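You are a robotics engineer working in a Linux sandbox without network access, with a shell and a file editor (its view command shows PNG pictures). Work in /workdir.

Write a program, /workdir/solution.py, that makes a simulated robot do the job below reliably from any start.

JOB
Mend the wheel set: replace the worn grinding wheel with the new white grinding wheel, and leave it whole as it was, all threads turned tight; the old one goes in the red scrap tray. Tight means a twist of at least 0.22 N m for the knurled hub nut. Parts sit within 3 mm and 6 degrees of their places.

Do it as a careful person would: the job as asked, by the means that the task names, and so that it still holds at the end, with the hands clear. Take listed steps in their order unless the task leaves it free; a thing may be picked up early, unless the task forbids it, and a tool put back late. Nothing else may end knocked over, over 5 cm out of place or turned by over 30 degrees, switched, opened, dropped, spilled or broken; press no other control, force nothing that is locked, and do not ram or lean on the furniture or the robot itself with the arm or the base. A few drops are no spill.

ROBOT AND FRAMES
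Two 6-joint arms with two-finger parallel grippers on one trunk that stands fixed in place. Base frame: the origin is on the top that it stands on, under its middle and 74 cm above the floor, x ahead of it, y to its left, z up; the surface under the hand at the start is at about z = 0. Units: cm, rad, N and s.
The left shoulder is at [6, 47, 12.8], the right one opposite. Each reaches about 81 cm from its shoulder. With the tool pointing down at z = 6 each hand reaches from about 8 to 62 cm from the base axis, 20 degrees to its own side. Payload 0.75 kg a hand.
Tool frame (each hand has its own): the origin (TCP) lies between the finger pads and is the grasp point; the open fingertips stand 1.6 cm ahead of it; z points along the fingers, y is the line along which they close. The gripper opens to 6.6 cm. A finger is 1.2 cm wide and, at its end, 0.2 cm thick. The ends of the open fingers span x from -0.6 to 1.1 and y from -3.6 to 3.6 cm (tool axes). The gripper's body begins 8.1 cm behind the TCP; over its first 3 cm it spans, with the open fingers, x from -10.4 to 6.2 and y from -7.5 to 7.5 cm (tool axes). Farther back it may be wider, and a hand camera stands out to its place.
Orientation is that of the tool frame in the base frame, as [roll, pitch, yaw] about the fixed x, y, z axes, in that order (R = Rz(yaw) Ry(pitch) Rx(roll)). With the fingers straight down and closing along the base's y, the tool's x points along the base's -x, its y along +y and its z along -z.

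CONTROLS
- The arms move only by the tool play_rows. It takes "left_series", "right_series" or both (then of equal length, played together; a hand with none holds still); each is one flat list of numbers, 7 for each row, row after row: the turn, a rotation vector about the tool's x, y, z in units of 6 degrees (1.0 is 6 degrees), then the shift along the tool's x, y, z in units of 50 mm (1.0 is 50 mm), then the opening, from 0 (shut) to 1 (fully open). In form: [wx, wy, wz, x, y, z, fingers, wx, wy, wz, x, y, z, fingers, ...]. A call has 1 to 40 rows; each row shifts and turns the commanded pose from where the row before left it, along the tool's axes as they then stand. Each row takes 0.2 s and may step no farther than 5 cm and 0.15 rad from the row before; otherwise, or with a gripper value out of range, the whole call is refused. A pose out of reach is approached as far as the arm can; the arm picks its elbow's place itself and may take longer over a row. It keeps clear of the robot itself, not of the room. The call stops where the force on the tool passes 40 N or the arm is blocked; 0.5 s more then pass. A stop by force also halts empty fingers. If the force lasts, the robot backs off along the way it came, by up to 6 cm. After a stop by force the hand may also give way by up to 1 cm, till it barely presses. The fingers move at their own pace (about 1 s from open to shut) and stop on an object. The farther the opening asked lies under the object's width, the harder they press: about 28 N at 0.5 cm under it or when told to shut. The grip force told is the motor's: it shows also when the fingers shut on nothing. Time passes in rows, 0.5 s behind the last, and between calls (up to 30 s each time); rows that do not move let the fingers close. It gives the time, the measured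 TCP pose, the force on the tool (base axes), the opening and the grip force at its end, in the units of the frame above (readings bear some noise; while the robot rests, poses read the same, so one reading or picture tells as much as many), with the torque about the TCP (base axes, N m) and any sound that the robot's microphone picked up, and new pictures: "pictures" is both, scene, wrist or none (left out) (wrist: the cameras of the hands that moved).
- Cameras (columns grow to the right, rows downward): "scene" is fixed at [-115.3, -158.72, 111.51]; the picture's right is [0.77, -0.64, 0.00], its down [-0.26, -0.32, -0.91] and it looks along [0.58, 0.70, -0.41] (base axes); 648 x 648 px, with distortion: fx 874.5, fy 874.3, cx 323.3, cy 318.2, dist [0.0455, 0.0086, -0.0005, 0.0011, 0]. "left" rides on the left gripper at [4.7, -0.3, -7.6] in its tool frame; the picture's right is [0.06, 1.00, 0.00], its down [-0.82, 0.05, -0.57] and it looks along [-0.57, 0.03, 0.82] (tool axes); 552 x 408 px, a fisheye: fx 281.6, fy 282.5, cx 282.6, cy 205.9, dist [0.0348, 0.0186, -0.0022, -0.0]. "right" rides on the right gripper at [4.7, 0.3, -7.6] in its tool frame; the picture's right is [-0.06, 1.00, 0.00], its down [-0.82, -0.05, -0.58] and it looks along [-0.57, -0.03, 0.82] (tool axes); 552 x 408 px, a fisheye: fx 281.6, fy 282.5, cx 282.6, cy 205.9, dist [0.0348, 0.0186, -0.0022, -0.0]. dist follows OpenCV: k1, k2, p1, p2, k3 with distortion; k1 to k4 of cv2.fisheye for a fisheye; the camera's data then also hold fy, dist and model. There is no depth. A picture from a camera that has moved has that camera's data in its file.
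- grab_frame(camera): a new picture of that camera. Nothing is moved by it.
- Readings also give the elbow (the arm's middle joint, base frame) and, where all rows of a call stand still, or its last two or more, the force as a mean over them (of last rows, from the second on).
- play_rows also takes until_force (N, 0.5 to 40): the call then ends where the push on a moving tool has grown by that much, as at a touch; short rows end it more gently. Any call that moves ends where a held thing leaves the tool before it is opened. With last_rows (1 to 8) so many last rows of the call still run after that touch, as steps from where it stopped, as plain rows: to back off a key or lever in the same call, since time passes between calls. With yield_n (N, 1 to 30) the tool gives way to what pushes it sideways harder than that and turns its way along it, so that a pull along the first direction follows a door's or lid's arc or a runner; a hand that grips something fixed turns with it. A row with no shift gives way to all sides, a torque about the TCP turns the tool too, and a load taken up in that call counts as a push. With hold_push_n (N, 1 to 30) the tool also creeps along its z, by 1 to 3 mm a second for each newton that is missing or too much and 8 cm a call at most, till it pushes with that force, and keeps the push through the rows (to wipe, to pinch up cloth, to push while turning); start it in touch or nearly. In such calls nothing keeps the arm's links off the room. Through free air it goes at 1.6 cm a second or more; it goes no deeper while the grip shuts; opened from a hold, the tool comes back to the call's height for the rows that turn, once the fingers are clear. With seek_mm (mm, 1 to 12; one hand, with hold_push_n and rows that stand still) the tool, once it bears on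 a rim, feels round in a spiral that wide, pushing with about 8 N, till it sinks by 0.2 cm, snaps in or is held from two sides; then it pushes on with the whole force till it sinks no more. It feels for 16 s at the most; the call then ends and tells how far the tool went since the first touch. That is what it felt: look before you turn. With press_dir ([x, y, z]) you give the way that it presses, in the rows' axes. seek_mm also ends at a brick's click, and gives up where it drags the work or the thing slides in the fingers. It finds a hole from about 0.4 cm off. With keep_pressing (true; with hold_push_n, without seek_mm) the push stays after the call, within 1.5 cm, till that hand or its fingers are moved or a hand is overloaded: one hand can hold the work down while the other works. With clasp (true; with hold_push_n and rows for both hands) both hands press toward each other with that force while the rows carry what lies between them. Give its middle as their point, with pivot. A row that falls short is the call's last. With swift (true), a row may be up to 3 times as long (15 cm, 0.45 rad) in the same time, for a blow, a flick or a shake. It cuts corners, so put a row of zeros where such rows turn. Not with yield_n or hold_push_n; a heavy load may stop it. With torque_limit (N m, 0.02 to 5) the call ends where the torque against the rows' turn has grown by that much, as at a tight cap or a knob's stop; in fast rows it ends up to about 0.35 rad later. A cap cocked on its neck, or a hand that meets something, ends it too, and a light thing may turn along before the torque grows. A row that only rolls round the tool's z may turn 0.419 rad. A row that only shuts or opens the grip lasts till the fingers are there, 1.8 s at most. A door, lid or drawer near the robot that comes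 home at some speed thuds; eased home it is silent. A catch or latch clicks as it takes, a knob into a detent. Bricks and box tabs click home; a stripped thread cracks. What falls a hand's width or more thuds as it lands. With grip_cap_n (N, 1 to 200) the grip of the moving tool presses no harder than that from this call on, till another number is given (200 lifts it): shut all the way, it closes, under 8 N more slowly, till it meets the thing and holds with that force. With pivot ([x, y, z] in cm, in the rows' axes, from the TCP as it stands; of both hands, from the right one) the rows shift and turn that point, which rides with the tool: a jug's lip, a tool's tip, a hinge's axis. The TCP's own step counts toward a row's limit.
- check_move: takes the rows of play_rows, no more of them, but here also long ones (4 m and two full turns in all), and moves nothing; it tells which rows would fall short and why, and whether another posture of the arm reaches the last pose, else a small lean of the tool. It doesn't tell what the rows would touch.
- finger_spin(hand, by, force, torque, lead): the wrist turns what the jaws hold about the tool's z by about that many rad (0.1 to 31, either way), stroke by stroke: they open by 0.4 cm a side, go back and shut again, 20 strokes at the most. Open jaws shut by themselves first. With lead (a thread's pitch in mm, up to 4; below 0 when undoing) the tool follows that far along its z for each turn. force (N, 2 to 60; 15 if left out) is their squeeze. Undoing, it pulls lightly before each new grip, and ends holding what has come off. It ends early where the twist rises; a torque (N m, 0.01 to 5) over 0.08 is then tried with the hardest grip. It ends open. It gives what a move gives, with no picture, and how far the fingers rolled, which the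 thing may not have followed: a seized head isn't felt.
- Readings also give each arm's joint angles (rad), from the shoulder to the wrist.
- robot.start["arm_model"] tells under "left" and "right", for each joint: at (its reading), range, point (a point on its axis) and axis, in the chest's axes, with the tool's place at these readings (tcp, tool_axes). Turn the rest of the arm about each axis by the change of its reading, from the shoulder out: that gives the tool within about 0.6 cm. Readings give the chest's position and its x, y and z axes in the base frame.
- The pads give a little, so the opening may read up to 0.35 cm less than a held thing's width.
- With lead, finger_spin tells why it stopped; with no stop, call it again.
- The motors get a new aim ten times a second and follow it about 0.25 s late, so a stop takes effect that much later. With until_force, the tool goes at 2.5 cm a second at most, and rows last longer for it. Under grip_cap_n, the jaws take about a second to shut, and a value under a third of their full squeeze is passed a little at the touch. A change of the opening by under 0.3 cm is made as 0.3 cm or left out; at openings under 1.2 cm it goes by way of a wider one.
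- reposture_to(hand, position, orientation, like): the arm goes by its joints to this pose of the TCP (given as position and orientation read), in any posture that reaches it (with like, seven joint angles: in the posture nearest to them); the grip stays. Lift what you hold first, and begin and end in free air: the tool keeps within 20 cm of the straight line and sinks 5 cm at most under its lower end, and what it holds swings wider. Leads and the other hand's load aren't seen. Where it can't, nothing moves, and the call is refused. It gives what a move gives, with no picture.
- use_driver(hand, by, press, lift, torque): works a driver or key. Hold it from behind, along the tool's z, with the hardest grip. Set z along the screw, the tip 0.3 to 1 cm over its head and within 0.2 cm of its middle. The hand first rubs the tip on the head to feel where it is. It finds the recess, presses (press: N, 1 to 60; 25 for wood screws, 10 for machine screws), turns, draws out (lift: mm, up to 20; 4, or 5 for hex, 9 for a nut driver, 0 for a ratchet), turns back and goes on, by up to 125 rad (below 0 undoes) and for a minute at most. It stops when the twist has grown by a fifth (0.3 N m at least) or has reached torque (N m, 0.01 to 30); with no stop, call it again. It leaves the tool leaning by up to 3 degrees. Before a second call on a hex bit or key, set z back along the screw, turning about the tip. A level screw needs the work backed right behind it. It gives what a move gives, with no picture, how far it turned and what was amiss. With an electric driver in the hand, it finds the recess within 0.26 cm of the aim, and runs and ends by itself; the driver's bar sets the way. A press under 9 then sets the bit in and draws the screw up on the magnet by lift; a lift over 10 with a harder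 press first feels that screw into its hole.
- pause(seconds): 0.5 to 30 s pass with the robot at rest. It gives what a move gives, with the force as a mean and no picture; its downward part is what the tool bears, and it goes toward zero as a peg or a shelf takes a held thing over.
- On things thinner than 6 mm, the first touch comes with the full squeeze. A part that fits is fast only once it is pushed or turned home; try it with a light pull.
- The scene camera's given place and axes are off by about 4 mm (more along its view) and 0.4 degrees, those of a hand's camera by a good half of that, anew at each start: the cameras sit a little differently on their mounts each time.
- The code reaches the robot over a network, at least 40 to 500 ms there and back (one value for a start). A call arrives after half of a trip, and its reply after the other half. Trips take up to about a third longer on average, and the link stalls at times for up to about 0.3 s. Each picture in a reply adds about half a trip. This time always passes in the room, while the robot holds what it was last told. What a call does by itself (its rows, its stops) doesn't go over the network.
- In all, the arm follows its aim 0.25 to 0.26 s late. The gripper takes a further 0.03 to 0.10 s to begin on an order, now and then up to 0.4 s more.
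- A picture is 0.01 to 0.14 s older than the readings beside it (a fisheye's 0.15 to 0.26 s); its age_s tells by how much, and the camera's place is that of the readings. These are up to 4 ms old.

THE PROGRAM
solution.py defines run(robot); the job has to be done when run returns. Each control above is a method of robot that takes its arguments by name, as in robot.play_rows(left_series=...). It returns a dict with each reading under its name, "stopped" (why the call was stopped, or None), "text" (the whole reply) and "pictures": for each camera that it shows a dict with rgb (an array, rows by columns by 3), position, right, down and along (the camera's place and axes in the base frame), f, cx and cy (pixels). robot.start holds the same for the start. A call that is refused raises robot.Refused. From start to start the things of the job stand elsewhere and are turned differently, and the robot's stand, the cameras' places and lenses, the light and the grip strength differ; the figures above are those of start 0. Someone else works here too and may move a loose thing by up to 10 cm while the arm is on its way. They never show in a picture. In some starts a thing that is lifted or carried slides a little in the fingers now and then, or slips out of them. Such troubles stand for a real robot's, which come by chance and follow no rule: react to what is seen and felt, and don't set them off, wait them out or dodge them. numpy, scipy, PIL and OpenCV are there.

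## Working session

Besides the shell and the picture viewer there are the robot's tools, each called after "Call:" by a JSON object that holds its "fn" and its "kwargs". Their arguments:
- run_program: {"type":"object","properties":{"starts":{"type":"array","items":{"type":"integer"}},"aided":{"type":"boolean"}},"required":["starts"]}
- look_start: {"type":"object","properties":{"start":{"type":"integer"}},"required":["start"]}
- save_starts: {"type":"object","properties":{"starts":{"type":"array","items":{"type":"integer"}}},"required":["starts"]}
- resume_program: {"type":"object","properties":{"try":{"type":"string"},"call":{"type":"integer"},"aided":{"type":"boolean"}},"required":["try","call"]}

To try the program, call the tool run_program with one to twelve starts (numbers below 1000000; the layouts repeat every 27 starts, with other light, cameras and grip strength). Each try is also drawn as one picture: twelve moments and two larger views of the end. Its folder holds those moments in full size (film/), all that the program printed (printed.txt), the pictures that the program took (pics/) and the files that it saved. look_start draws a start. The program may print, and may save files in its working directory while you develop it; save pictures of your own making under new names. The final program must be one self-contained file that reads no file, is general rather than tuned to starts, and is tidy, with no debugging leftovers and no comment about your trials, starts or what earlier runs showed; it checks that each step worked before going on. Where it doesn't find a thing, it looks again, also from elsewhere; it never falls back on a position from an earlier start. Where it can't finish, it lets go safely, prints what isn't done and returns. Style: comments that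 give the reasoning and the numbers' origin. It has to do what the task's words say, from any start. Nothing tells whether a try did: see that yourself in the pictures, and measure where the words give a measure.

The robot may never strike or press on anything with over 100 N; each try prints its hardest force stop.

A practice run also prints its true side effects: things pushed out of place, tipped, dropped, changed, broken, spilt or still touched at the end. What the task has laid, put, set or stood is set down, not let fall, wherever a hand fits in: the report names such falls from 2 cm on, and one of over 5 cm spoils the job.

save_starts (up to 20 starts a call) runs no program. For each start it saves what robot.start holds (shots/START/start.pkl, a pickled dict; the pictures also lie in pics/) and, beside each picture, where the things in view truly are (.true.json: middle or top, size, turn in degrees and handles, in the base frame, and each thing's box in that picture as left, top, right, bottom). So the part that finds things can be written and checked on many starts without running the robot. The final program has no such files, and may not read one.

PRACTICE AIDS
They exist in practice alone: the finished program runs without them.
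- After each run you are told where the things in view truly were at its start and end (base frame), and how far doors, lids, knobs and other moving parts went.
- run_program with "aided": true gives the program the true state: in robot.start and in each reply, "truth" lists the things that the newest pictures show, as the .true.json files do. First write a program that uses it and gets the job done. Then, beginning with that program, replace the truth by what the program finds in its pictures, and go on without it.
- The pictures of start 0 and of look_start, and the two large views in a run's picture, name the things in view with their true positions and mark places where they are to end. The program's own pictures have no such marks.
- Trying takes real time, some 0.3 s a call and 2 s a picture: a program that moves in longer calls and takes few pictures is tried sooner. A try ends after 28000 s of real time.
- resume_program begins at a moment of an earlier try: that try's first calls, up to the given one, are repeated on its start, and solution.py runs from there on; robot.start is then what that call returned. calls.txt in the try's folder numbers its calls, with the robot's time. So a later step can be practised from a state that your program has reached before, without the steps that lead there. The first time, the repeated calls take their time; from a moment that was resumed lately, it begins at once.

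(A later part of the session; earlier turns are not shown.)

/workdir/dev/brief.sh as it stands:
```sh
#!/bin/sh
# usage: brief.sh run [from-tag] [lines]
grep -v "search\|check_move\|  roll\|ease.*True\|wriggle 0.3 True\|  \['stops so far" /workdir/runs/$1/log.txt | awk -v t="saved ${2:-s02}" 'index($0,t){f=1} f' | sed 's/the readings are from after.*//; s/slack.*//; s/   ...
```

```bash
cd /workdir; sh dev/brief.sh 045_start160 s02 45; echo ......; sh dev/brief.sh 045_start160 s13 50; grep -n "roll" runs/045_start160/log.txt | sed -n '1,60p' | cut -c1-140
```

```text
#58 103s saved s02
#58 103s PICK nut left bearing 30 roll 0 clear 2.1
#103 221s DROP nut hand before call
#107 226s PRINT Trying again, since the nut is not in the fingers.
#108 226s LOCATE nut [11.86 2.59 18.32] err [-0.08 -0.02 2.52] tilt 0.3/0 true [12.0, 2.5, 16.8]
#115 236s on rim False nut [11.62 2.48 15.15] err [-0.32 -0.12 -0.65] tilt 0.0/0 true [12.0, 2.5, 16.8]
#115 236s LOCATED nut [11.62 2.48 15.15] err [-0.32 -0.12 -0.65] tilt 0.0/0 true [12.0, 2.5, 16.8] hub
#115 236s PICK nut left bearing 60 roll 0 clear 2.1
#131 262s play_rows stopped in row 7 (left hand): the held thing left the tool; the commanded pose is now the measured one
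#135 266s TRUTH knurled hub nut [ 8.3 4.1 14.6] -> [ 4.5 12.5 1. ] 180
#144 285s play_rows stopped in row 9 (left hand): the force on the tool passed its limit at 40 N (
#159 311s play_rows stopped in row 7 (left hand): the force on the tool passed its limit at 40 N (
#172 333s PRINT Trying again, since the nut did not come up.
#173 333s LOCATE nut [11.94 2.6 15.75] err [ 7.5 -10. 15.75] tilt 0.0/180 true [4.5, 12.5, 1.0]
#180 342s on rim False nut [ 4.32 12.59 0. ] err [-0.12 -0.01 0. ] tilt 0.0/180 true [4.5, 12.5, 1.0]
#180 342s LOCATED nut [ 4.32 12.59 0. ] err [-0.12 -0.01 0. ] tilt 0.0/180 true [4.5, 12.5, 1.0] None
#180 342s PICK nut left bearing 165 roll -46 clear 2.1
#187 362s refind True nut [ 4.23 12.68 0. ] err [-0.2 0.08 0. ] tilt 0.0/180 true [4.5, 12.5, 1.0]
#193 369s TRUTH knurled hub nut [ 4.5 12.5 1. ] -> [ 4.4 12.5 1.9] 180
#194 371s TRUTH knurled hub nut [ 4.4 12.5 1.9] -> [ 4.3 12.6 4.2] 180
#199 380s grip [0.53 0.02 2.47] [-41.1 0. -39.92] nut [-5.96 8.23 5.83] err [-0.01 -0.58 -0.27] tilt 0.7/180 true [-5.9, 8.7, 7.1] 
#199 380s LOWER nut [-6.06 8.6 0. ] bearing 90 clear 2.5
#200 380s TRUTH knurled hub nut [-5.9 8.6 7.2] -> [-5.9 9.3 2.4] 180
#201 383s TRUTH knurled hub nut [-5.9 9.3 2.4] -> [-6.1 9.3 1.1] 180
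#205 389s refind True nut [-6.12 9.43 0. ] err [0.04 0.03 0. ] tilt 0.0/180 true [-6.1, 9.3, 1.0]
#205 389s saved s03
#205 389s PICK collar left bearing 0 roll 0 clear 2.5
#218 411s DROP collar hand before call
#219 411s TRUTH brass thrust collar [ 4.3 20.5 7.2] -> [ 4.2 20.8 0.8] 0
#220 413s grip [ 0.03 -0.03 1.71] [-15.16 -0.19 -55.25] collar [ 4.08 20.72 6.58] err [-0.26 -0.18 6.5 ] tilt 15.5/0 true [4.2, 20.8, 0.8] 
#220 413s LOWER collar [ 3.94 20.6 0. ] bearing 0 clear 2.5
#221 413s TRUTH brass thrust collar [ 4.2 20.8 0.8] -> [ 4.2 21.4 0.8] 0
#224 421s PRINT Trying again, since the collar is not in the fingers.
#225 421s LOCATE collar [ 4.03 20. 1.76] err [-0.11 -1.58 1.71] tilt 1.1/0 true [4.2, 21.5, 0.8]
#232 431s on rim False collar [ 3.97 21.69 0. ] err [-0.17 0.09 -0.05] tilt 0.0/0 true [4.2, 21.5, 0.8]
#232 431s LOCATED collar [ 3.97 21.69 0. ] err [-0.17 0.09 -0.05] tilt 0.0/0 true [4.2, 21.5, 0.8] None
#232 431s PICK collar left bearing 180 roll 0 clear 2.0
#237 441s refind True collar [ 4.04 21.7 -0. ] err [-0.1 0.1 -0.05] tilt 0.0/0 true [4.2, 21.5, 0.8]
#243 448s TRUTH brass thrust collar [ 4.2 21.4 0.8] -> [ 4.2 21.4 2. ] 0
#244 449s TRUTH brass thrust collar [ 4.2 21.4 2. ] -> [ 4.2 21.5 4.2] 0
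#249 457s grip [0.08 0.04 1.72] [ -0. 0. -57.3] collar [ 3.88 20.7 6.65] err [-0.16 -0. 0.1 ] tilt 0.2/0 true [4.1, 20.6, 7.3] 
#249 457s LOWER collar [ 3.94 20.6 0. ] bearing 180 clear 2.5
#250 457s TRUTH brass thrust collar [ 4.1 20.6 7.3] -> [ 4. 20.6 2. ] 0
#251 459s TRUTH brass thrust collar [ 4. 20.6 2. ] -> [ 4.1 20.6 0.8] 0
#255 465s refind True collar [ 4. 20.72 -0. ] err [-0.04 0.03 -0.05] tilt 0.0/0 true [4.1, 20.6, 0.8]
......
#604 1052s saved s13
#604 1052s PICK nut left bearing 315 roll 0 clear 1.1
#610 1063s refind True nut [-6.15 9.33 -0. ] err [ 0.02 -0.07 -0. ] tilt 0.0/180 true [-6.1, 9.3, 1.0]
#616 1070s TRUTH knurled hub nut [-6.1 9.3 1.1] -> [-6.1 9.4 2. ] 180
#617 1072s TRUTH knurled hub nut [-6.1 9.4 2. ] -> [-6.1 9.3 4.4] 180
#622 1082s grip [-0.21 -0.06 2.03] [ 0. -0. -57.3] nut [11.76 2.79 18.06] err [-0.17 0.09 -0.24] tilt 0.3/179 true [12.0, 2.6, 19.3] 
#622 1082s LOWER nut [11.94 2.6 15.75] bearing 0 clear 2.1
#692 1219s PRINT The nut went down by 8.2 turns and took a twist of 0.00 N m.
#692 1219s SCREWED False
#694 1221s PRINT Trying again, since the nut did not run down its thread and tighten.
#695 1221s LOCATE nut [11.94 2.6 15.15] err [0. 0. 0.05] tilt 0.0/180 true [12.0, 2.5, 16.1]
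#702 1231s on rim False nut [11.67 2.52 14.6 ] err [-0.27 -0.08 -0.5 ] tilt 0.0/180 true [12.0, 2.5, 16.1]
#702 1231s LOCATED nut [11.67 2.52 14.6 ] err [-0.27 -0.08 -0.5 ] tilt 0.0/180 true [12.0, 2.5, 16.1] hub
#702 1231s PICK nut right bearing 255 roll 0 clear 2.1
#753 1328s grip [0.22 0.02 2.37] [ -8.25 -1.04 -56.69] nut [11.86 2.34 17.68] err [0.08 0.08 0.07] tilt 8.6/180 true [11.9, 2.3, 18.6] 
#753 1328s LOWER nut [11.94 2.6 15.75] bearing 255 clear 2.1
#825 1467s PRINT The nut went down by 8.2 turns and took a twist of 0.00 N m.
#825 1467s SCREWED False
#827 1469s PRINT Trying again, since the nut did not run down its thread and tighten.
#828 1469s LOCATE nut [11.94 2.6 15.15] err [0.1 0. 0.05] tilt 0.0/180 true [11.9, 2.5, 16.1]
#835 1479s on rim False nut [11.9 2.56 15.15] err [ 0.06 -0.04 0.05] tilt 0.0/180 true [11.9, 2.5, 16.1]
#835 1479s LOCATED nut [11.9 2.56 15.15] err [ 0.06 -0.04 0.05] tilt 0.0/180 true [11.9, 2.5, 16.1] hub
#835 1479s PICK nut left bearing 30 roll 0 clear 2.1
#886 1574s grip [-0.07 -0.02 2.53] [ -0. -0. -57.3] nut [11.89 2.6 17.86] err [-0.05 -0. -0.04] tilt 0.0/180 true [12.0, 2.5, 18.9] 
#886 1574s LOWER nut [11.94 2.6 15.75] bearing 30 clear 2.1
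#958 1715s PRINT The nut went down by 8.2 turns and took a twist of 0.00 N m.
#958 1715s SCREWED False
#960 1717s PRINT Trying again, since the nut did not run down its thread and tighten.
#961 1717s LOCATE nut [11.94 2.6 15.15] err [0. 0.1 0.05] tilt 0.0/180 true [12.0, 2.4, 16.1]
#968 1726s on rim False nut [11.65 2.36 14.6 ] err [-0.28 -0.14 -0.5 ] tilt 0.0/180 true [12.0, 2.4, 16.1]
#968 1726s LOCATED nut [11.65 2.36 14.6 ] err [-0.28 -0.14 -0.5 ] tilt 0.0/180 true [12.0, 2.4, 16.1] hub
#968 1726s PICK nut right bearing 285 roll 0 clear 2.1
#1018 1822s grip [-0.12 -0.04 2.5 ] [ -0. -0. -57.3] nut [11.97 2.73 17.43] err [0.03 0.04 0.03] tilt 0.5/179 true [12.0, 2.6, 18.4] 
#1018 1822s LOWER nut [11.94 2.6 15.75] bearing 285 clear 2.1
#1093 1965s PRINT The nut went down by 8.2 turns and took a twist of 0.00 N m.
#1093 1965s SCREWED False
#1095 1968s PRINT Trying again, since the nut did not run down its thread and tighten.
#1096 1968s LOCATE nut [11.94 2.6 15.15] err [0. 0.1 0.05] tilt 0.0/180 true [12.0, 2.4, 16.1]
#1103 1977s on rim False nut [11.98 2.73 14.6 ] err [ 0.05 0.23 -0.5 ] tilt 0.0/180 true [12.0, 2.4, 16.1]
#1103 1977s LOCATED nut [11.98 2.73 14.6 ] err [ 0.05 0.23 -0.5 ] tilt 0.0/180 true [12.0, 2.4, 16.1] hub
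#1103 1977s PICK nut left bearing 60 roll 0 clear 2.1
#1150 2068s grip [-0.09 -0.02 2.79] [ 0. -0. -57.3] nut [11.88 2.51 17.59] err [-0.06 -0.09 -0.11] tilt 0.0/180 true [12.0, 2.5, 18.7] 
#1150 2068s LOWER nut [11.94 2.6 15.75] bearing 60 clear 2.1
#1220 2205s PRINT The nut went down by 8.2 turns and took a twist of 0.00 N m.
#1220 2205s SCREWED False
#1222 2208s PRINT Trying again, since the nut did not run down its thread and tighten.
#1223 2208s LOCATE nut [11.94 2.6 15.15] err [0.1 0. 0.05] tilt 0.0/180 true [11.9, 2.5, 16.1]
#1230 2217s on rim False nut [11.65 2.34 14.6 ] err [-0.19 -0.26 -0.5 ] tilt 0.0/180 true [11.9, 2.5, 16.1]
#1230 2217s LOCATED nut [11.65 2.34 14.6 ] err [-0.19 -0.26 -0.5 ] tilt 0.0/180 true [11.9, 2.5, 16.1] hub
#1230 2217s PICK nut right bearing 315 roll 0 clear 2.1
12:#58 103s PICK nut left bearing 30 roll 0 clear 2.1 [ 1.42  0.29  1.26  0.07  1.57 -1.19]
16:#66 144s   roll 2.85 -> 2.84 twist 0.02 lag [0.02 0.04 0.06] gap 6.2
17:#69 150s   roll -2.85 -> -2.84 twist 0.07 lag [-0.    0.04  0.15] gap 4.87
18:#71 155s   roll 2.85 -> 2.84 twist 0.0 lag [0.06 0.04 0.19] gap 6.17
19:#74 162s   roll -2.85 -> -2.84 twist 0.07 lag [-0.    0.    0.26] gap 4.95
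20:#76 167s   roll 2.85 -> 2.83 twist 0.02 lag [-0.03 -0.02  0.2 ] gap 6.25
21:#80 174s   roll -2.85 -> -2.83 twist 0.04 lag [-0.02 -0.05  0.05] gap 4.87
22:#82 179s   roll 2.85 -> 2.84 twist 0.02 lag [ 0.07 -0.04  0.09] gap 6.17
23:#85 186s   roll -2.85 -> -2.84 twist 0.04 lag [-0.01 -0.02  0.16] gap 4.93
24:#87 191s   roll 2.85 -> 2.83 twist 0.01 lag [-0.01 -0.02  0.13] gap 6.23
25:#90 197s   roll -2.85 -> -2.85 twist 0.05 lag [-0.02  0.    0.21] gap 4.9
26:#92 202s   roll 2.85 -> 2.83 twist 0.01 lag [ 0.06 -0.01  0.13] gap 6.2
27:#95 209s   roll -2.85 -> -2.84 twist 0.04 lag [-0.   -0.    0.19] gap 4.9
28:#97 213s   roll 1.19 -> 1.18 twist 0.02 lag [ 0.05 -0.    0.19] gap 6.6
48:#115 236s PICK nut left bearing 60 roll 0 clear 2.1 [ 1.43  0.29  1.26  0.07  1.57 -0.66]
52:#128 256s   roll 2.85 -> 2.84 twist 0.04 lag [ 0.13 -0.13  0.12] gap 6.2
54:#131 262s   roll -2.85 -> 0.38 twist 0.01 lag [0. 0. 0.] gap 0.0
55:#133 265s   roll 2.85 -> 2.79 twist 0.82 lag [ 2.12 -0.3   1.19] gap 6.1
57:#139 275s   roll -2.85 -> -2.80 twist 0.65 lag [ 0.01  0.02 -0.21] gap 2.51
58:#141 280s   roll 2.85 -> 2.84 twist 0.01 lag [ 0.05 -0.04 -0.04] gap 6.2
60:#144 285s   roll -2.85 -> 0.38 twist 0.42 lag [0. 0. 0.] gap 2.13
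63:#146 289s   roll 2.85 -> 2.87 twist 0.03 lag [ 0.02 -0.21  0.09] gap 6.2
70:#152 298s   roll -2.85 -> -2.79 twist 0.71 lag [0.02 0.11 0.21] gap 2.5
73:#154 304s   roll 2.85 -> 2.83 twist 0.01 lag [0.16 0.04 0.32] gap 6.2
79:#159 311s   roll -2.85 -> 0.96 twist 0.74 lag [0. 0. 0.] gap 2.55
82:#161 314s   roll 2.85 -> 2.90 twist 0.02 lag [ 0.01 -0.06  0.12] gap 6.24
88:#166 323s   roll -2.85 -> -2.79 twist 0.58 lag [0.  0.  0.1] gap 2.46
91:#168 327s   roll 0.66 -> 0.66 twist 0.01 lag [-0.05 -0.    0.17] gap 6.59
118:#180 342s PICK nut left bearing 165 roll -46 clear 2.1 [ 2.05  0.17  2.08  2.38 -1.25 -0.91]
158:#205 389s PICK collar left bearing 0 roll 0 clear 2.5 [ 1.42  0.29  1.26  0.07  1.57 -1.71]
208:#232 431s PICK collar left bearing 180 roll 0 clear 2.0 [ 1.63 -0.23  2.32  0.07  1.02  1.64]
246:#255 465s PICK flange left bearing 135 roll 0 clear 2.5 [1.42 0.29 1.26 0.07 1.57 0.64]
289:#278 496s PICK flange left bearing 30 roll 0 clear 2.5 [ 1.42  0.29  1.27  0.07  1.57 -1.19]
322:#299 528s PICK pink wheel right bearing 292 roll 180 clear 2.5 [ 0.87 -0.02  2.33  1.79  1.09 -0.74]
367:#330 584s PICK spacer right bearing 0 roll 0 clear 2.5 [ 1.45  0.53  0.87  0.02  1.75 -1.69]
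414:#356 625s PICK spacer right bearing 195 roll 0 clear 2.5 [1.45 0.53 0.87 0.02 1.75 1.19]
452:#381 666s PICK worn wheel left bearing 135 roll 180 clear 2.1 [ 2.12 -0.11  2.28 -1.33  1.19  0.53]
497:#410 724s PICK white wheel right bearing 285 roll 180 clear 2.5 [ 0.51  0.08  2.12  1.44  1.16 -0.55]
551:#450 800s PICK spacer right bearing 0 roll 0 clear 2.5 [ 0.96 -0.14  2.2   0.02  1.08 -2.17]
605:#479 841s PICK pink wheel right bearing 345 roll 180 clear 2.5 [ 0.91  0.08  2.12  1.08  1.66 -0.72]
655:#515 911s PICK flange left bearing 60 roll 0 clear 2.0 [ 1.9  -0.09  2.17  0.07  1.03 -0.19]
699:#544 961s PICK collar left bearing 0 roll 0 clear 2.0 [ 1.63 -0.2   2.29  0.07  1.02 -1.51]
760:#579 1011s PICK collar right bearing 255 roll 0 clear 2.5 [1.44 0.55 0.86 0.02 1.74 0.13]
796:#604 1052s PICK nut left bearing 315 roll 0 clear 1.1 [ 1.87  0.2   1.8   0.07  1.12 -2.05]
835:#631 1099s   roll -2.85 -> -2.84 twist 0.01 lag [-0.04  0.11  0.09] gap 6.25
840:#635 1106s   roll 2.85 -> 2.83 twist 0.01 lag [-0.12  0.06  0.16] gap 4.87
843:#637 1112s   roll -2.85 -> -2.84 twist 0.05 lag [-0.06  0.08  0.34] gap 6.17
850:#643 1122s   roll 2.85 -> 2.83 twist 0.01 lag [-0.12  0.03  0.32] gap 4.95
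853:#645 1127s   roll -2.85 -> -2.84 twist 0.02 lag [0.   0.06 0.58] gap 6.25
859:#650 1136s   roll 2.85 -> 2.84 twist 0.04 lag [-0.11  0.04  0.26] gap 4.87
862:#652 1140s   roll -2.85 -> -2.83 twist 0.01 lag [0.05 0.1  0.31] gap 6.17
867:#656 1148s   roll 2.85 -> 2.84 twist 0.06 lag [-0.09  0.04  0.38] gap 4.95
870:#658 1153s   roll -2.85 -> -2.84 twist 0.01 lag [-0.04  0.11  0.42] gap 6.24
876:#663 1162s   roll 2.85 -> 2.85 twist 0.03 lag [-0.02  0.03  0.05] gap 4.88
879:#665 1167s   roll -2.85 -> -2.83 twist 0.01 lag [0.05 0.02 0.13] gap 6.18
884:#669 1175s   roll 2.85 -> 2.85 twist 0.08 lag [-0.03  0.02  0.21] gap 4.9
887:#671 1180s   roll -2.85 -> -2.83 twist 0.02 lag [0.03 0.03 0.21] gap 6.18
893:#676 1188s   roll 2.85 -> 2.85 twist 0.06 lag [0.05 0.03 0.25] gap 4.94
896:#678 1194s   roll -2.85 -> -2.83 twist 0.01 lag [0.09 0.09 0.39] gap 6.24
902:#683 1202s   roll 2.85 -> 2.84 twist 0.09 lag [-0.1   0.11  0.3 ] gap 4.87
```

```bash
cd /workdir; for s in 157 159 166; do echo == $s; sh dev/brief.sh 045_start$s s02 400 | grep -v "nudge\|saved" | tail -48 | cut -c1-160; done
```

```text
== 157
#233 473s on rim False flange [11.94 1.62 14.6 ] err [ 10.5 -14.52 11.6 ] tilt 0.0/0 true [1.1, 16.1, 3.8]
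#233 473s LOCATED flange [11.94 1.62 14.6 ] err [ 10.5 -14.52 11.6 ] tilt 0.0/0 true [1.1, 16.1, 3.8] hub
#233 473s PICK flange left bearing 195 roll 0 clear 2.5
#243 493s PRINT Trying again, since the flange did not come up.
#244 493s LOCATE flange [11.94 1.62 14.6 ] err [ 10.5 -14.52 11.6 ] tilt 0.0/0 true [1.1, 16.1, 3.8]
#251 503s on rim False flange [23.81 -5.83 4.7 ] err [ 22.37 -21.97 1.7 ] tilt 0.0/0 true [1.1, 16.1, 3.8]
#251 503s LOCATED flange [23.81 -5.83 4.7 ] err [ 22.37 -21.97 1.7 ] tilt 0.0/0 true [1.1, 16.1, 3.8] white wheel
#251 503s PICK flange left bearing 165 roll 0 clear 2.4
#256 520s refind True flange [31.76 -2.81 4.7 ] err [ 30.32 -18.95 1.7 ] tilt 0.0/0 true [1.1, 16.1, 3.8]
#256 520s PICK flange left bearing 195 roll 0 clear 2.5
#260 525s refind True flange [33.86 -8.12 4.7 ] err [ 32.42 -24.26 1.7 ] tilt 0.0/0 true [1.1, 16.1, 3.8]
#260 525s PICK flange right bearing 195 roll 0 clear 2.5
#266 535s refind True flange [32.23 -2.4 4.7 ] err [ 30.79 -18.55 1.7 ] tilt 0.0/0 true [1.1, 16.1, 3.8]
#266 535s PICK flange left bearing 60 roll 0 clear 2.5
#271 543s refind True flange [34.27 -8.47 4.7 ] err [ 32.84 -24.61 1.7 ] tilt 0.0/0 true [1.1, 16.1, 3.8]
#271 543s PICK flange right bearing 195 roll 0 clear 2.5
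#276 552s refind True flange [ 38.61 -20.68 4.7 ] err [ 37.17 -36.83 1.7 ] tilt 0.0/0 true [1.1, 16.1, 3.8]
#276 552s PICK flange right bearing 165 roll 0 clear 2.5
#280 557s refind True flange [ 43.48 -29.07 4.7 ] err [ 42.04 -45.21 1.7 ] tilt 0.0/0 true [1.1, 16.1, 3.8]
#280 557s PICK flange right bearing 315 roll 0 clear 2.5
#284 564s refind False flange [ 43.48 -29.07 4.7 ] err [ 42.04 -45.21 1.7 ] tilt 0.0/0 true [1.1, 16.1, 3.8]
#284 564s PRINT Trying again, since the flange is not where it was.
#285 564s LOCATE flange [ 43.48 -29.07 4.7 ] err [ 42.04 -45.21 1.7 ] tilt 0.0/0 true [1.1, 16.1, 3.8]
#293 576s on rim False flange [ 40.56 -25.17 0. ] err [ 39.12 -41.31 -3. ] tilt 0.0/0 true [1.1, 16.1, 3.8]
#293 576s LOCATED flange [ 40.56 -25.17 0. ] err [ 39.12 -41.31 -3. ] tilt 0.0/0 true [1.1, 16.1, 3.8] None
#293 576s PICK flange right bearing 210 roll 0 clear 2.0
#299 586s refind True flange [ 40.54 -35.67 0. ] err [ 39.1 -51.81 -3. ] tilt 0.0/0 true [1.1, 16.1, 3.8]
#299 586s PICK flange right bearing 210 roll 0 clear 2.0
#303 590s refind True flange [ 42.15 -44.47 0. ] err [ 40.71 -60.61 -3. ] tilt 0.0/0 true [1.1, 16.1, 3.8]
#303 590s PICK flange right bearing 225 roll 0 clear 2.0
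#307 596s refind True flange [ 41.57 -52.58 0. ] err [ 40.13 -68.73 -3. ] tilt 0.0/0 true [1.1, 16.1, 3.8]
#307 596s STOPPED the flange could not be brought to its place Traceback (most recent call last):
 File "solution.py", line 2159, in run
 try: stage()
 ~~~~~^^
 File "solution.py", line 1998, in work
 self.bring(self.rest if name == "rest" else self.room.named(name)[0], where)
 ~~~~~~~~~~^^^^^^^^^^^^^^^^^^^^^^^^^^^^^^^^^^^^^^^^^^^^^^^^^^^^^^^^^^^^^^^^^^
 File "solution.py", line 2173, in bring
 return b(s,p,w)
 File "solution.py", line 2100, in g
 r=f(s,*a,**k)
 File "solution.py", line 1985, in bring
 raise Trouble(f"the {part.name} could not be brought to its place")
<run_path>.Trouble: the flange could not be brought to its place

#307 596s WITHDRAW [('flange', 'aside'), ('pink wheel', 'rest'), ('spacer', 'aside'), ('worn wheel', 'tray'), ('white wheel', 'hub'), ('spacer', 'hub'), ('pink 
#308 598s END [('flange', 'aside'), ('pink wheel', 'rest'), ('spacer', 'aside'), ('worn wheel', 'tray'), ('white wheel', 'hub'), ('spacer', 'hub'), ('pink wheel
== 159
#100 198s ease right False z 20.04 lag [0. 0. 0.] gap 0.0 true [ 0. 0. 16.8] tilt 0
#103 201s PRINT Trying again, since the nut is not in the fingers.
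#104 201s LOCATE nut [12.23 2.63 18.14] err [-0.01 0.09 2.34] tilt 0.3/0 true [12.0, 2.5, 16.8]
#112 210s on rim False nut [12.56 2.75 15.15] err [ 0.33 0.19 -0.65] tilt 0.0/0 true [12.0, 2.5, 16.8]
#112 210s LOCATED nut [12.56 2.75 15.15] err [ 0.33 0.19 -0.65] tilt 0.0/0 true [12.0, 2.5, 16.8] hub
#112 210s PICK nut right bearing 345 roll 0 clear 2.1
#124 230s play_rows stopped in row 7 (right hand): the force on the tool passed its limit at 53 N (
#127 232s TRUTH knurled hub nut [13.5 -3.2 14.6] -> [18.6 1.6 2. ] 152
#127 234s play_rows ['heard: thud', 'stops so far: 1, the hardest at 53 N']
#153 285s play_rows stopped in row 15 (right hand): the force on the tool passed its limit at 40 N (
#161 295s PRINT Trying again, since the nut did not come up.
#162 295s LOCATE nut [12.24 2.55 15.75] err [-6.6 0.9 14.75] tilt 0.0/152 true [18.6, 1.6, 2.0]
#169 303s on rim False nut [19.07 1.59 0. ] err [ 0.24 -0.07 -1. ] tilt 0.0/152 true [18.6, 1.6, 2.0]
#169 303s LOCATED nut [19.07 1.59 0. ] err [ 0.24 -0.07 -1. ] tilt 0.0/152 true [18.6, 1.6, 2.0] None
#169 303s PRINT Trying again, since no way was found to move the nut.
#170 303s LOCATE nut [19.07 1.59 0. ] err [ 0.24 -0.07 -1. ] tilt 0.0/152 true [18.6, 1.6, 2.0]
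#177 313s on rim False nut [19.05 1.51 0. ] err [ 0.21 -0.14 -1. ] tilt 0.0/152 true [18.6, 1.6, 2.0]
#177 313s LOCATED nut [19.05 1.51 0. ] err [ 0.21 -0.14 -1. ] tilt 0.0/152 true [18.6, 1.6, 2.0] None
#177 313s PRINT Trying again, since no way was found to move the nut.
#178 313s LOCATE nut [19.05 1.51 0. ] err [ 0.21 -0.14 -1. ] tilt 0.0/152 true [18.6, 1.6, 2.0]
#185 323s on rim True nut [18.72 0.87 2.44] err [0.17 0.17 0.44] tilt 90.0/152 true [18.6, 1.6, 2.0]
#185 323s LOCATED nut [18.72 0.87 2.44] err [0.17 0.17 0.44] tilt 90.0/152 true [18.6, 1.6, 2.0] None
#185 323s TIP nut [18.72 0.87 2.44] err [0.17 0.17 0.44] tilt 90.0/152 true [18.6, 1.6, 2.0]
#185 323s STOPPED the nut stands on its rim where no hand can get at it Traceback (most recent call last):
 File "solution.py", line 2159, in run
 try: stage()
 ~~~~~^^
 File "solution.py", line 1998, in work
 self.bring(self.rest if name == "rest" else self.room.named(name)[0], where)
 ~~~~~~~~~~^^^^^^^^^^^^^^^^^^^^^^^^^^^^^^^^^^^^^^^^^^^^^^^^^^^^^^^^^^^^^^^^^^
 File "solution.py", line 2173, in bring
 return b(s,p,w)
 File "solution.py", line 2100, in g
 r=f(s,*a,**k)
 File "solution.py", line 1973, in bring
 self.lay_flat(part)
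 ~~~~~~~~~~~~~^^^^^^
 File "solution.py", line 2100, in g
 r=f(s,*a,**k)
 File "solution.py", line 1806, in lay_flat
 arm, start, (over, beside, through) = self.planner.tipping(ring)
 ~~~~~~~~~~~~~~~~~~~~^^^^^^
 File "solution.py", line 1353, in tipping
 raise Trouble(f"the {ring.name} stands on its rim where no hand can get at it")
<run_path>.Trouble: the nut stands on its rim where no hand can get at it

#185 323s WITHDRAW [('nut', 'aside'), ('collar', 'aside'), ('flange', 'aside'), ('pink wheel', 'rest'), ('spacer', 'aside'), ('worn wheel', 'tray'), ('white whe
#186 328s END [('nut', 'aside'), ('collar', 'aside'), ('flange', 'aside'), ('pink wheel', 'rest'), ('spacer', 'aside'), ('worn wheel', 'tray'), ('white wheel', 
== 166
#60 105s PICK nut left bearing 90 roll 0 clear 2.1
#104 219s DROP nut hand before call
#108 225s PRINT Trying again, since the nut is not in the fingers.
#109 225s LOCATE nut [27.34 -3.58 6.46] err [14.14 -5.88 -9.34] tilt 0.3/0 true [13.0, 2.5, 16.8]
#116 234s on rim False nut [14.17 -2.38 12. ] err [ 0.98 -4.68 -3.8 ] tilt 0.0/0 true [13.0, 2.5, 16.8]
#121 244s on rim False nut [ 27.66 -10.65 -0. ] err [ 14.46 -12.96 -15.8 ] tilt 0.0/0 true [13.0, 2.5, 16.8]
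#127 258s on rim False nut [ 26.35 -10.58 -0. ] err [ 13.15 -12.88 -15.8 ] tilt 0.0/0 true [13.0, 2.5, 16.8]
#133 273s on rim False nut [13.56 1.87 15.15] err [ 0.37 -0.43 -0.65] tilt 0.0/0 true [13.0, 2.5, 16.8]
#133 273s LOCATED nut [13.56 1.87 15.15] err [ 0.37 -0.43 -0.65] tilt 0.0/0 true [13.0, 2.5, 16.8] hub
#133 273s PICK nut left bearing 165 roll 0 clear 2.1
#145 299s play_rows stopped in row 7 (left hand): the held thing left the tool; the commanded pose is now the measured one
#149 304s TRUTH knurled hub nut [10.4 6.7 14.6] -> [8.2 9.8 2.5] 90
#153 312s play_rows stopped in row 14 (left hand): the force on the tool passed its limit at 40 N (
#165 336s play_rows stopped in row 15 (left hand): the force on the tool passed its limit at 40 N (
#172 349s play_rows stopped in row 15 (left hand): the force on the tool passed its limit at 40 N (
#179 361s play_rows stopped in row 7 (left hand): the force on the tool passed its limit at 40 N (
#188 373s PRINT Trying again, since the nut did not come up.
#189 373s LOCATE nut [13.19 2.3 15.75] err [ 4.8 -7.3 14.25] tilt 0.0/90 true [8.2, 9.8, 2.5]
#196 382s on rim True nut [8.43 8.63 2.44] err [-0.02 0.02 -0.06] tilt 90.0/90 true [8.2, 9.8, 2.5]
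#196 382s LOCATED nut [8.43 8.63 2.44] err [-0.02 0.02 -0.06] tilt 90.0/90 true [8.2, 9.8, 2.5] None
#196 382s TIP nut [8.43 8.63 2.44] err [-0.02 0.02 -0.06] tilt 90.0/90 true [8.2, 9.8, 2.5]
#196 382s STOPPED the nut stands on its rim where no hand can get at it Traceback (most recent call last):
 File "solution.py", line 2159, in run
 try: stage()
 ~~~~~^^
 File "solution.py", line 1998, in work
 self.bring(self.rest if name == "rest" else self.room.named(name)[0], where)
 ~~~~~~~~~~^^^^^^^^^^^^^^^^^^^^^^^^^^^^^^^^^^^^^^^^^^^^^^^^^^^^^^^^^^^^^^^^^^
 File "solution.py", line 2173, in bring
 return b(s,p,w)
 File "solution.py", line 2100, in g
 r=f(s,*a,**k)
 File "solution.py", line 1973, in bring
 self.lay_flat(part)
 ~~~~~~~~~~~~~^^^^^^
 File "solution.py", line 2100, in g
 r=f(s,*a,**k)
 File "solution.py", line 1806, in lay_flat
 arm, start, (over, beside, through) = self.planner.tipping(ring)
 ~~~~~~~~~~~~~~~~~~~~^^^^^^
 File "solution.py", line 1353, in tipping
 raise Trouble(f"the {ring.name} stands on its rim where no hand can get at it")
<run_path>.Trouble: the nut stands on its rim where no hand can get at it

#196 382s WITHDRAW [('nut', 'aside'), ('collar', 'aside'), ('flange', 'aside'), ('pink wheel', 'rest'), ('spacer', 'aside'), ('worn wheel', 'tray'), ('white whe
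#197 387s END [('nut', 'aside'), ('collar', 'aside'), ('flange', 'aside'), ('pink wheel', 'rest'), ('spacer', 'aside'), ('worn wheel', 'tray'), ('white wheel', 
```

```bash
cd /workdir; for s in 158 167; do echo == $s; sh dev/brief.sh 045_start$s s02 600 | grep -v "nudge\|saved" | tail -62 | cut -c1-160; done
```

```text
== 158
#431 711s grip [ 0.14 -0. 1.95] [ 0. 0. -57.3] flange [13.23 2.62 18.04] err [-0.02 -0.02 -0.16] tilt 0.6/1 true [13.2, 2.4, 19.0] 
#431 711s LOWER flange [13.05 2.76 12. ] bearing 0 clear 2.5
#445 733s refind True flange [13.07 2.76 12. ] err [ 0.02 0.01 -0. ] tilt 0.0/0 true [13.0, 2.5, 12.8]
#445 733s PICK collar right bearing 315 roll 0 clear 2.0
#449 737s refind True collar [31.1 -5.38 -0. ] err [ 0.05 -0.13 -0.05] tilt 0.0/0 true [31.0, -5.5, 0.8]
#458 746s TRUTH brass thrust collar [31. -5.5 0.8] -> [31. -5.6 1.7] 0
#459 747s TRUTH brass thrust collar [31. -5.6 1.7] -> [31. -5.7 3.9] 0
#464 755s grip [-0.06 -0. 2.02] [ 0. 0. -57.3] collar [12.92 2.69 18.15] err [-0.03 0.04 -0.1 ] tilt 0.0/0 true [12.9, 2.4, 19.0] 
#464 755s LOWER collar [13.05 2.76 13.6 ] bearing 0 clear 2.5
#474 772s refind True collar [13.03 2.79 13.6 ] err [-0.02 0.03 -0.05] tilt 0.0/0 true [13.0, 2.5, 14.4]
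#474 772s PICK nut right bearing 315 roll 0 clear 2.0
#479 777s refind True nut [29. 2.85 0. ] err [ 0.05 -0.11 0. ] tilt 0.0/0 true [28.9, 2.7, 1.0]
#487 784s TRUTH knurled hub nut [28.9 2.7 1. ] -> [28.9 2.6 1.9] 0
#488 786s TRUTH knurled hub nut [28.9 2.6 1.9] -> [28.9 2.7 4.1] 1
#490 790s DROP nut hand before call
#491 790s TRUTH knurled hub nut [28.9 2.6 7. ] -> [29. 2.6 1. ] 0
#492 794s PRINT Trying again, since the nut is not in the fingers.
#493 794s LOCATE nut [12.98 2.91 18.37] err [-16.07 0.05 18.37] tilt 0.3/0 true [29.0, 2.6, 1.0]
#500 801s on rim False nut [4.41 4.21 0. ] err [-24.64 1.35 0. ] tilt 0.0/0 true [29.0, 2.6, 1.0]
#500 801s LOCATED nut [4.41 4.21 0. ] err [-24.64 1.35 0. ] tilt 0.0/0 true [29.0, 2.6, 1.0] None
#500 801s PRINT Trying again, since no way was found to move the nut.
#501 801s LOCATE nut [4.41 4.21 0. ] err [-24.64 1.35 0. ] tilt 0.0/0 true [29.0, 2.6, 1.0]
#508 811s on rim False nut [ 4.22 3.62 -0. ] err [-24.83 0.76 -0. ] tilt 0.0/0 true [29.0, 2.6, 1.0]
#508 811s LOCATED nut [ 4.22 3.62 -0. ] err [-24.83 0.76 -0. ] tilt 0.0/0 true [29.0, 2.6, 1.0] None
#508 811s PRINT Trying again, since no way was found to move the nut.
#509 811s LOCATE nut [ 4.22 3.62 -0. ] err [-24.83 0.76 -0. ] tilt 0.0/0 true [29.0, 2.6, 1.0]
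#516 820s on rim False nut [4.55 3.5 0. ] err [-24.5 0.64 0. ] tilt 0.0/0 true [29.0, 2.6, 1.0]
#516 820s LOCATED nut [4.55 3.5 0. ] err [-24.5 0.64 0. ] tilt 0.0/0 true [29.0, 2.6, 1.0] None
#516 820s PRINT Trying again, since no way was found to move the nut.
#517 820s LOCATE nut [4.55 3.5 0. ] err [-24.5 0.64 0. ] tilt 0.0/0 true [29.0, 2.6, 1.0]
#524 830s on rim False nut [4.77 3.88 0. ] err [-24.28 1.02 0. ] tilt 0.0/0 true [29.0, 2.6, 1.0]
#524 830s LOCATED nut [4.77 3.88 0. ] err [-24.28 1.02 0. ] tilt 0.0/0 true [29.0, 2.6, 1.0] None
#524 830s PRINT Trying again, since no way was found to move the nut.
#525 830s LOCATE nut [4.77 3.88 0. ] err [-24.28 1.02 0. ] tilt 0.0/0 true [29.0, 2.6, 1.0]
#532 839s on rim True nut [5.8 2.89 2.44] err [-24.25 0.05 1.44] tilt 90.0/0 true [29.0, 2.6, 1.0]
#532 839s LOCATED nut [5.8 2.89 2.44] err [-24.25 0.05 1.44] tilt 90.0/0 true [29.0, 2.6, 1.0] None
#532 839s TIP nut [5.8 2.89 2.44] err [-24.25 0.05 1.44] tilt 90.0/0 true [29.0, 2.6, 1.0]
#532 839s STOPPED the nut stands on its rim where no hand can get at it Traceback (most recent call last):
 File "solution.py", line 2159, in run
 try: stage()
 ~~~~~^^
 File "solution.py", line 1998, in work
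 self.bring(self.rest if name == "rest" else self.room.named(name)[0], where)
 ~~~~~~~~~~^^^^^^^^^^^^^^^^^^^^^^^^^^^^^^^^^^^^^^^^^^^^^^^^^^^^^^^^^^^^^^^^^^
 File "solution.py", line 2173, in bring
 return b(s,p,w)
 File "solution.py", line 2100, in g
 r=f(s,*a,**k)
 File "solution.py", line 1973, in bring
 self.lay_flat(part)
 ~~~~~~~~~~~~~^^^^^^
 File "solution.py", line 2100, in g
 r=f(s,*a,**k)
 File "solution.py", line 1806, in lay_flat
 arm, start, (over, beside, through) = self.planner.tipping(ring)
 ~~~~~~~~~~~~~~~~~~~~^^^^^^
 File "solution.py", line 1353, in tipping
 raise Trouble(f"the {ring.name} stands on its rim where no hand can get at it")
<run_path>.Trouble: the nut stands on its rim where no hand can get at it

#532 839s WITHDRAW [('nut', 'hub')]
#533 845s END [('nut', 'hub')] cpu 109.611566171 wall 770.1590592861176
== 167
#473 780s PICK spacer right bearing 270 roll 0 clear 2.5
#477 785s refind True spacer [33.63 -6.58 0. ] err [ 0.1 0.01 -0.05] tilt 0.0/180 true [33.8, -6.6, 1.3]
#483 792s TRUTH green wheel spacer [33.8 -6.6 1.3] -> [33.8 -6.6 2.3] 180
#484 794s TRUTH green wheel spacer [33.8 -6.6 2.3] -> [33.8 -6.7 4.6] 180
#489 800s grip [-0.07 0.03 2.49] [ -0. -0. -57.3] spacer [33.59 -6.61 6.52] err [0.06 0.09 0.07] tilt 0.2/180 true [33.8, -6.7, 7.7] 
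#489 800s LOWER spacer [33.73 -6.5 0. ] bearing 270 clear 2.5
#490 800s TRUTH green wheel spacer [33.7 -6.7 7.6] -> [33.8 -6.6 2.4] 180
#491 803s TRUTH green wheel spacer [33.8 -6.6 2.4] -> [33.9 -6.5 1.3] 180
#495 808s refind True spacer [33.71 -6.47 0. ] err [ 0.09 0.02 -0.05] tilt 0.0/180 true [33.9, -6.5, 1.3]
#495 808s PICK spacer right bearing 270 roll 0 clear 2.5
#499 814s refind True spacer [33.71 -6.47 0. ] err [ 0.08 0.02 -0.05] tilt 0.0/180 true [33.9, -6.5, 1.3]
#505 820s TRUTH green wheel spacer [33.9 -6.5 1.3] -> [33.9 -6.5 2.4] 180
#506 822s TRUTH green wheel spacer [33.9 -6.5 2.4] -> [33.9 -6.5 4.7] 180
#511 829s grip [-0.1 0.04 2.41] [ -0. -0. -57.3] spacer [33.77 -6.32 6.72] err [ 0.14 0.07 -0.03] tilt 0.3/180 true [33.9, -6.4, 8.0] 
#511 829s LOWER spacer [33.73 -6.5 0. ] bearing 270 clear 2.5
#512 829s TRUTH green wheel spacer [33.9 -6.5 7.8] -> [33.8 -6.6 2.3] 180
#513 831s TRUTH green wheel spacer [33.8 -6.6 2.3] -> [33.9 -6.6 1.3] 180
#517 836s refind True spacer [33.71 -6.56 0. ] err [ 0.08 0.04 -0.05] tilt 0.0/180 true [33.9, -6.6, 1.3]
#517 836s PICK spacer right bearing 270 roll 0 clear 2.5
#521 842s refind True spacer [33.72 -6.56 0. ] err [ 0.09 0.03 -0.05] tilt 0.0/180 true [33.9, -6.6, 1.3]
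#527 850s TRUTH green wheel spacer [33.9 -6.6 1.3] -> [33.9 -6.6 2.3] 179
#528 851s TRUTH green wheel spacer [33.9 -6.6 2.3] -> [33.9 -6.6 4.6] 180
#533 858s grip [-0.04 0.04 2.54] [ -0. -0. -57.3] spacer [33.65 -6.55 6.54] err [ 0.13 0.05 -0.01] tilt 0.1/180 true [33.8, -6.6, 7.8] 
#533 858s LOWER spacer [33.73 -6.5 0. ] bearing 270 clear 2.5
#534 858s TRUTH green wheel spacer [33.8 -6.7 7.6] -> [33.8 -6.6 2.4] 180
#535 860s TRUTH green wheel spacer [33.8 -6.6 2.4] -> [33.8 -6.6 1.3] 180
#539 866s refind True spacer [33.68 -6.59 -0. ] err [ 0.15 0.01 -0.05] tilt 0.0/180 true [33.8, -6.6, 1.3]
#539 866s PICK spacer right bearing 270 roll 0 clear 2.5
#543 872s refind True spacer [33.69 -6.59 -0. ] err [ 0.16 0. -0.05] tilt 0.0/180 true [33.8, -6.6, 1.3]
#549 879s TRUTH green wheel spacer [33.8 -6.6 1.3] -> [33.9 -6.6 2.3] 180
#550 880s TRUTH green wheel spacer [33.9 -6.6 2.3] -> [33.9 -6.7 4.6] 180
#555 887s grip [-0.08 0.04 2.5 ] [ -0. -0. -57.3] spacer [33.63 -6.47 6.85] err [0.09 0.02 0. ] tilt 0.3/180 true [33.8, -6.5, 8.1] 
#555 887s LOWER spacer [33.73 -6.5 0. ] bearing 270 clear 2.5
#556 887s TRUTH green wheel spacer [33.8 -6.6 8. ] -> [33.8 -6.6 2.3] 180
#557 889s TRUTH green wheel spacer [33.8 -6.6 2.3] -> [33.8 -6.7 1.3] 180
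#561 895s refind True spacer [33.66 -6.62 0. ] err [ 0.14 0.08 -0.05] tilt 0.0/180 true [33.8, -6.7, 1.3]
#561 895s PICK spacer right bearing 270 roll 0 clear 2.5
#565 901s refind True spacer [33.67 -6.62 0. ] err [ 0.14 0.07 -0.05] tilt 0.0/180 true [33.8, -6.7, 1.3]
#571 908s TRUTH green wheel spacer [33.8 -6.7 1.3] -> [33.9 -6.7 2.3] 180
#572 909s TRUTH green wheel spacer [33.9 -6.7 2.3] -> [33.8 -6.7 4.7] 180
#577 916s grip [-0.02 0.04 2.46] [ 0. -0. -57.3] spacer [33.65 -6.65 6.67] err [0.12 0.05 0.02] tilt 0.1/180 true [33.8, -6.7, 7.9] 
#577 916s LOWER spacer [33.73 -6.5 0. ] bearing 270 clear 2.5
#578 916s TRUTH green wheel spacer [33.8 -6.8 7.7] -> [33.9 -6.6 2.4] 180
#579 918s TRUTH green wheel spacer [33.9 -6.6 2.4] -> [33.9 -6.6 1.3] 180
#583 924s refind True spacer [33.72 -6.61 0. ] err [ 0.09 -0.01 -0.05] tilt 0.0/180 true [33.9, -6.6, 1.3]
#583 924s STOPPED the spacer could not be brought to its place Traceback (most recent call last):
 File "solution.py", line 2159, in run
 try: stage()
 ~~~~~^^
 File "solution.py", line 1998, in work
 self.bring(self.rest if name == "rest" else self.room.named(name)[0], where)
 ~~~~~~~~~~^^^^^^^^^^^^^^^^^^^^^^^^^^^^^^^^^^^^^^^^^^^^^^^^^^^^^^^^^^^^^^^^^^
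 File "solution.py", line 2173, in bring
 return b(s,p,w)
 File "solution.py", line 2100, in g
 r=f(s,*a,**k)
 File "solution.py", line 1985, in bring
 raise Trouble(f"the {part.name} could not be brought to its place")
<run_path>.Trouble: the spacer could not be brought to its place

#583 924s WITHDRAW [('spacer', 'hub'), ('pink wheel', 'hub'), ('flange', 'hub'), ('collar', 'hub'), ('nut', 'hub')]
#584 926s END [('spacer', 'hub'), ('pink wheel', 'hub'), ('flange', 'hub'), ('collar', 'hub'), ('nut', 'hub')] cpu 103.445704844 wall 790.9336009025574
```

```bash
cd /workdir; for d in runs/0[2-4]*_start*; do [ -f $d/log.txt ] || continue; grep -q "DROP" $d/log.txt && continue; n=$(grep -c "held thing left" $d/log.txt); [ $n -gt 0 ] && { echo "== $d"; grep -A14 "held thing left" $d/log.txt | grep "held thing\|LOCATE \|LOCATED" | sed 's/; the commanded.*//; s/err \[[^]]*\]//; s/  */ /g' | cut -c1-120; }; done 2>/dev/null | head -150; ls runs | grep -c start
```

```text
== runs/028_start1
#396 838s play_rows stopped in row 5 (left hand): the held thing left the tool
#399 841s LOCATE flange [28.02 4.71 4.91] tilt 0.1/0 true [27.3, 5.1, 0.8]
== runs/028_start9
#435 817s play_rows stopped in row 5 (right hand): the held thing left the tool
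#438 820s LOCATE collar [32.79 -3.7 2.76] tilt 0.3/0 true [32.2, -3.6, 0.8]
== runs/029_start15
#185 303s reposture_to stopped (left hand): the held thing left the tool
#222 358s play_rows stopped in row 3 (left hand): the held thing left the tool
#225 362s LOCATE pink wheel [14.97 33.9 3.62] tilt 15.3/155 true [15.0, 29.5, 3.6]
== runs/032_start11
#191 316s play_rows stopped in row 9 (left hand): the held thing left the tool
#194 320s LOCATE spacer [18. 7.7 14.8] tilt 0.1/0 true [18.0, 7.5, 9.5]
== runs/032_start13
#103 198s play_rows stopped in row 4 (left hand): the held thing left the tool
#106 200s LOCATE nut [13.29 2.23 18.23] tilt 0.1/0 true [13.0, 2.5, 16.8]
== runs/032_start22
#197 360s play_rows stopped in row 5 (right hand): the held thing left the tool
#198 360s LOCATE spacer [ 8.39 -2.09 18.17] tilt 0.3/90 true [0.1, -33.9, 2.9]
== runs/036_start37
#272 436s play_rows stopped in row 5 (right hand): the held thing left the tool
#276 438s LOCATE spacer [ 24.71 -33.92 5.3 ] tilt 0.3/0 true [25.5, -33.4, 1.3]
== runs/036_start49
#198 326s play_rows stopped in row 6 (left hand): the held thing left the tool
#202 330s LOCATE spacer [12.4 2.71 11.43] tilt 0.1/0 true [12.0, 2.5, 9.5]
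== runs/037_start102
#107 197s play_rows stopped in row 1 (left hand): the held thing left the tool
#110 198s LOCATE nut [25.98 8.4 6.12] tilt 0.6/0 true [27.2, 7.6, 1.0]
== runs/037_start105
#122 250s play_rows stopped in row 9 (left hand): the held thing left the tool
#126 254s LOCATE collar [12.2 2.57 18.07] tilt 0.3/13 true [11.9, 2.6, 15.0]
== runs/037_start107
#282 528s play_rows stopped in row 6 (left hand): the held thing left the tool
#286 531s LOCATE spacer [33.41 30.42 3.45] tilt 0.2/0 true [32.2, 31.1, 1.3]
== runs/037_start111
#130 267s play_rows stopped in row 7 (left hand): the held thing left the tool
#132 269s LOCATE collar [ 8.03 12.75 18.02] tilt 0.1/0 true [9.6, 8.5, 12.8]
== runs/038_start103
#124 256s play_rows stopped in row 8 (left hand): the held thing left the tool
#128 260s LOCATE collar [12.43 2.51 17.69] tilt 0.4/0 true [12.0, 2.5, 14.4]
#390 734s play_rows stopped in row 6 (left hand): the held thing left the tool
#394 738s LOCATE collar [-5.52 14.62 3.41] tilt 0.1/0 true [-5.7, 15.0, 0.8]
== runs/038_start115
#412 696s play_rows stopped in row 7 (left hand): the held thing left the tool
#414 698s LOCATE collar [23.79 0.61 16.45] tilt 0.0/0 true [38.7, -1.2, 0.8]
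#503 826s play_rows stopped in row 1 (left hand): the held thing left the tool
#505 828s LOCATE nut [32. 1.68 6.49] tilt 0.2/0 true [31.6, 1.5, 1.0]
== runs/038_start117
#126 247s play_rows stopped in row 7 (left hand): the held thing left the tool
#130 250s LOCATE collar [18.63 2.43 17.06] tilt 0.1/0 true [18.0, 2.5, 14.4]
== runs/038_start119
#128 257s play_rows stopped in row 7 (left hand): the held thing left the tool
#132 261s LOCATE collar [17.88 7.51 17.56] tilt 0.1/0 true [18.0, 7.5, 14.4]
== runs/040_start126
#272 460s play_rows stopped in row 5 (left hand): the held thing left the tool
#276 464s LOCATE flange [13.54 2.57 14.74] tilt 0.2/0 true [13.0, 2.5, 12.8]
== runs/043_start129
#102 202s play_rows stopped in row 9 (left hand): the held thing left the tool
#104 204s LOCATE nut [22.46 7.02 12.25] tilt 0.5/0 true [22.8, 1.3, 1.0]
== runs/043_start132
#124 259s play_rows stopped in row 9 (left hand): the held thing left the tool
#128 262s LOCATE collar [12.28 2.63 18.12] tilt 0.1/12 true [12.1, 2.4, 15.0]
== runs/045_start159
#100 198s play_rows stopped in row 4 (right hand): the held thing left the tool
#104 201s LOCATE nut [12.23 2.63 18.14] tilt 0.3/0 true [12.0, 2.5, 16.8]
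165
```

```bash
cd /workdir; sed -n '/#98 /,/#133 /p' runs/045_start159/log.txt | grep -v search | cut -c1-420; sed -n '112,127p' runs/045_start159/calls.txt | cut -c1-250
```

```text
112 209.9 s grab_frame
113 214.4 s reposture_to
114 216.9 s reposture_to
115 217.7 s play_rows
116 217.8 s check_move
117 218.7 s play_rows
118 220.1 s play_rows
119 221.3 s play_rows
120 222.6 s play_rows
121 225.5 s play_rows
122 226.3 s play_rows
123 227.7 s play_rows
124 229.9 s play_rows
125 230.8 s play_rows
126 232.4 s play_rows
127 233.7 s play_rows
```

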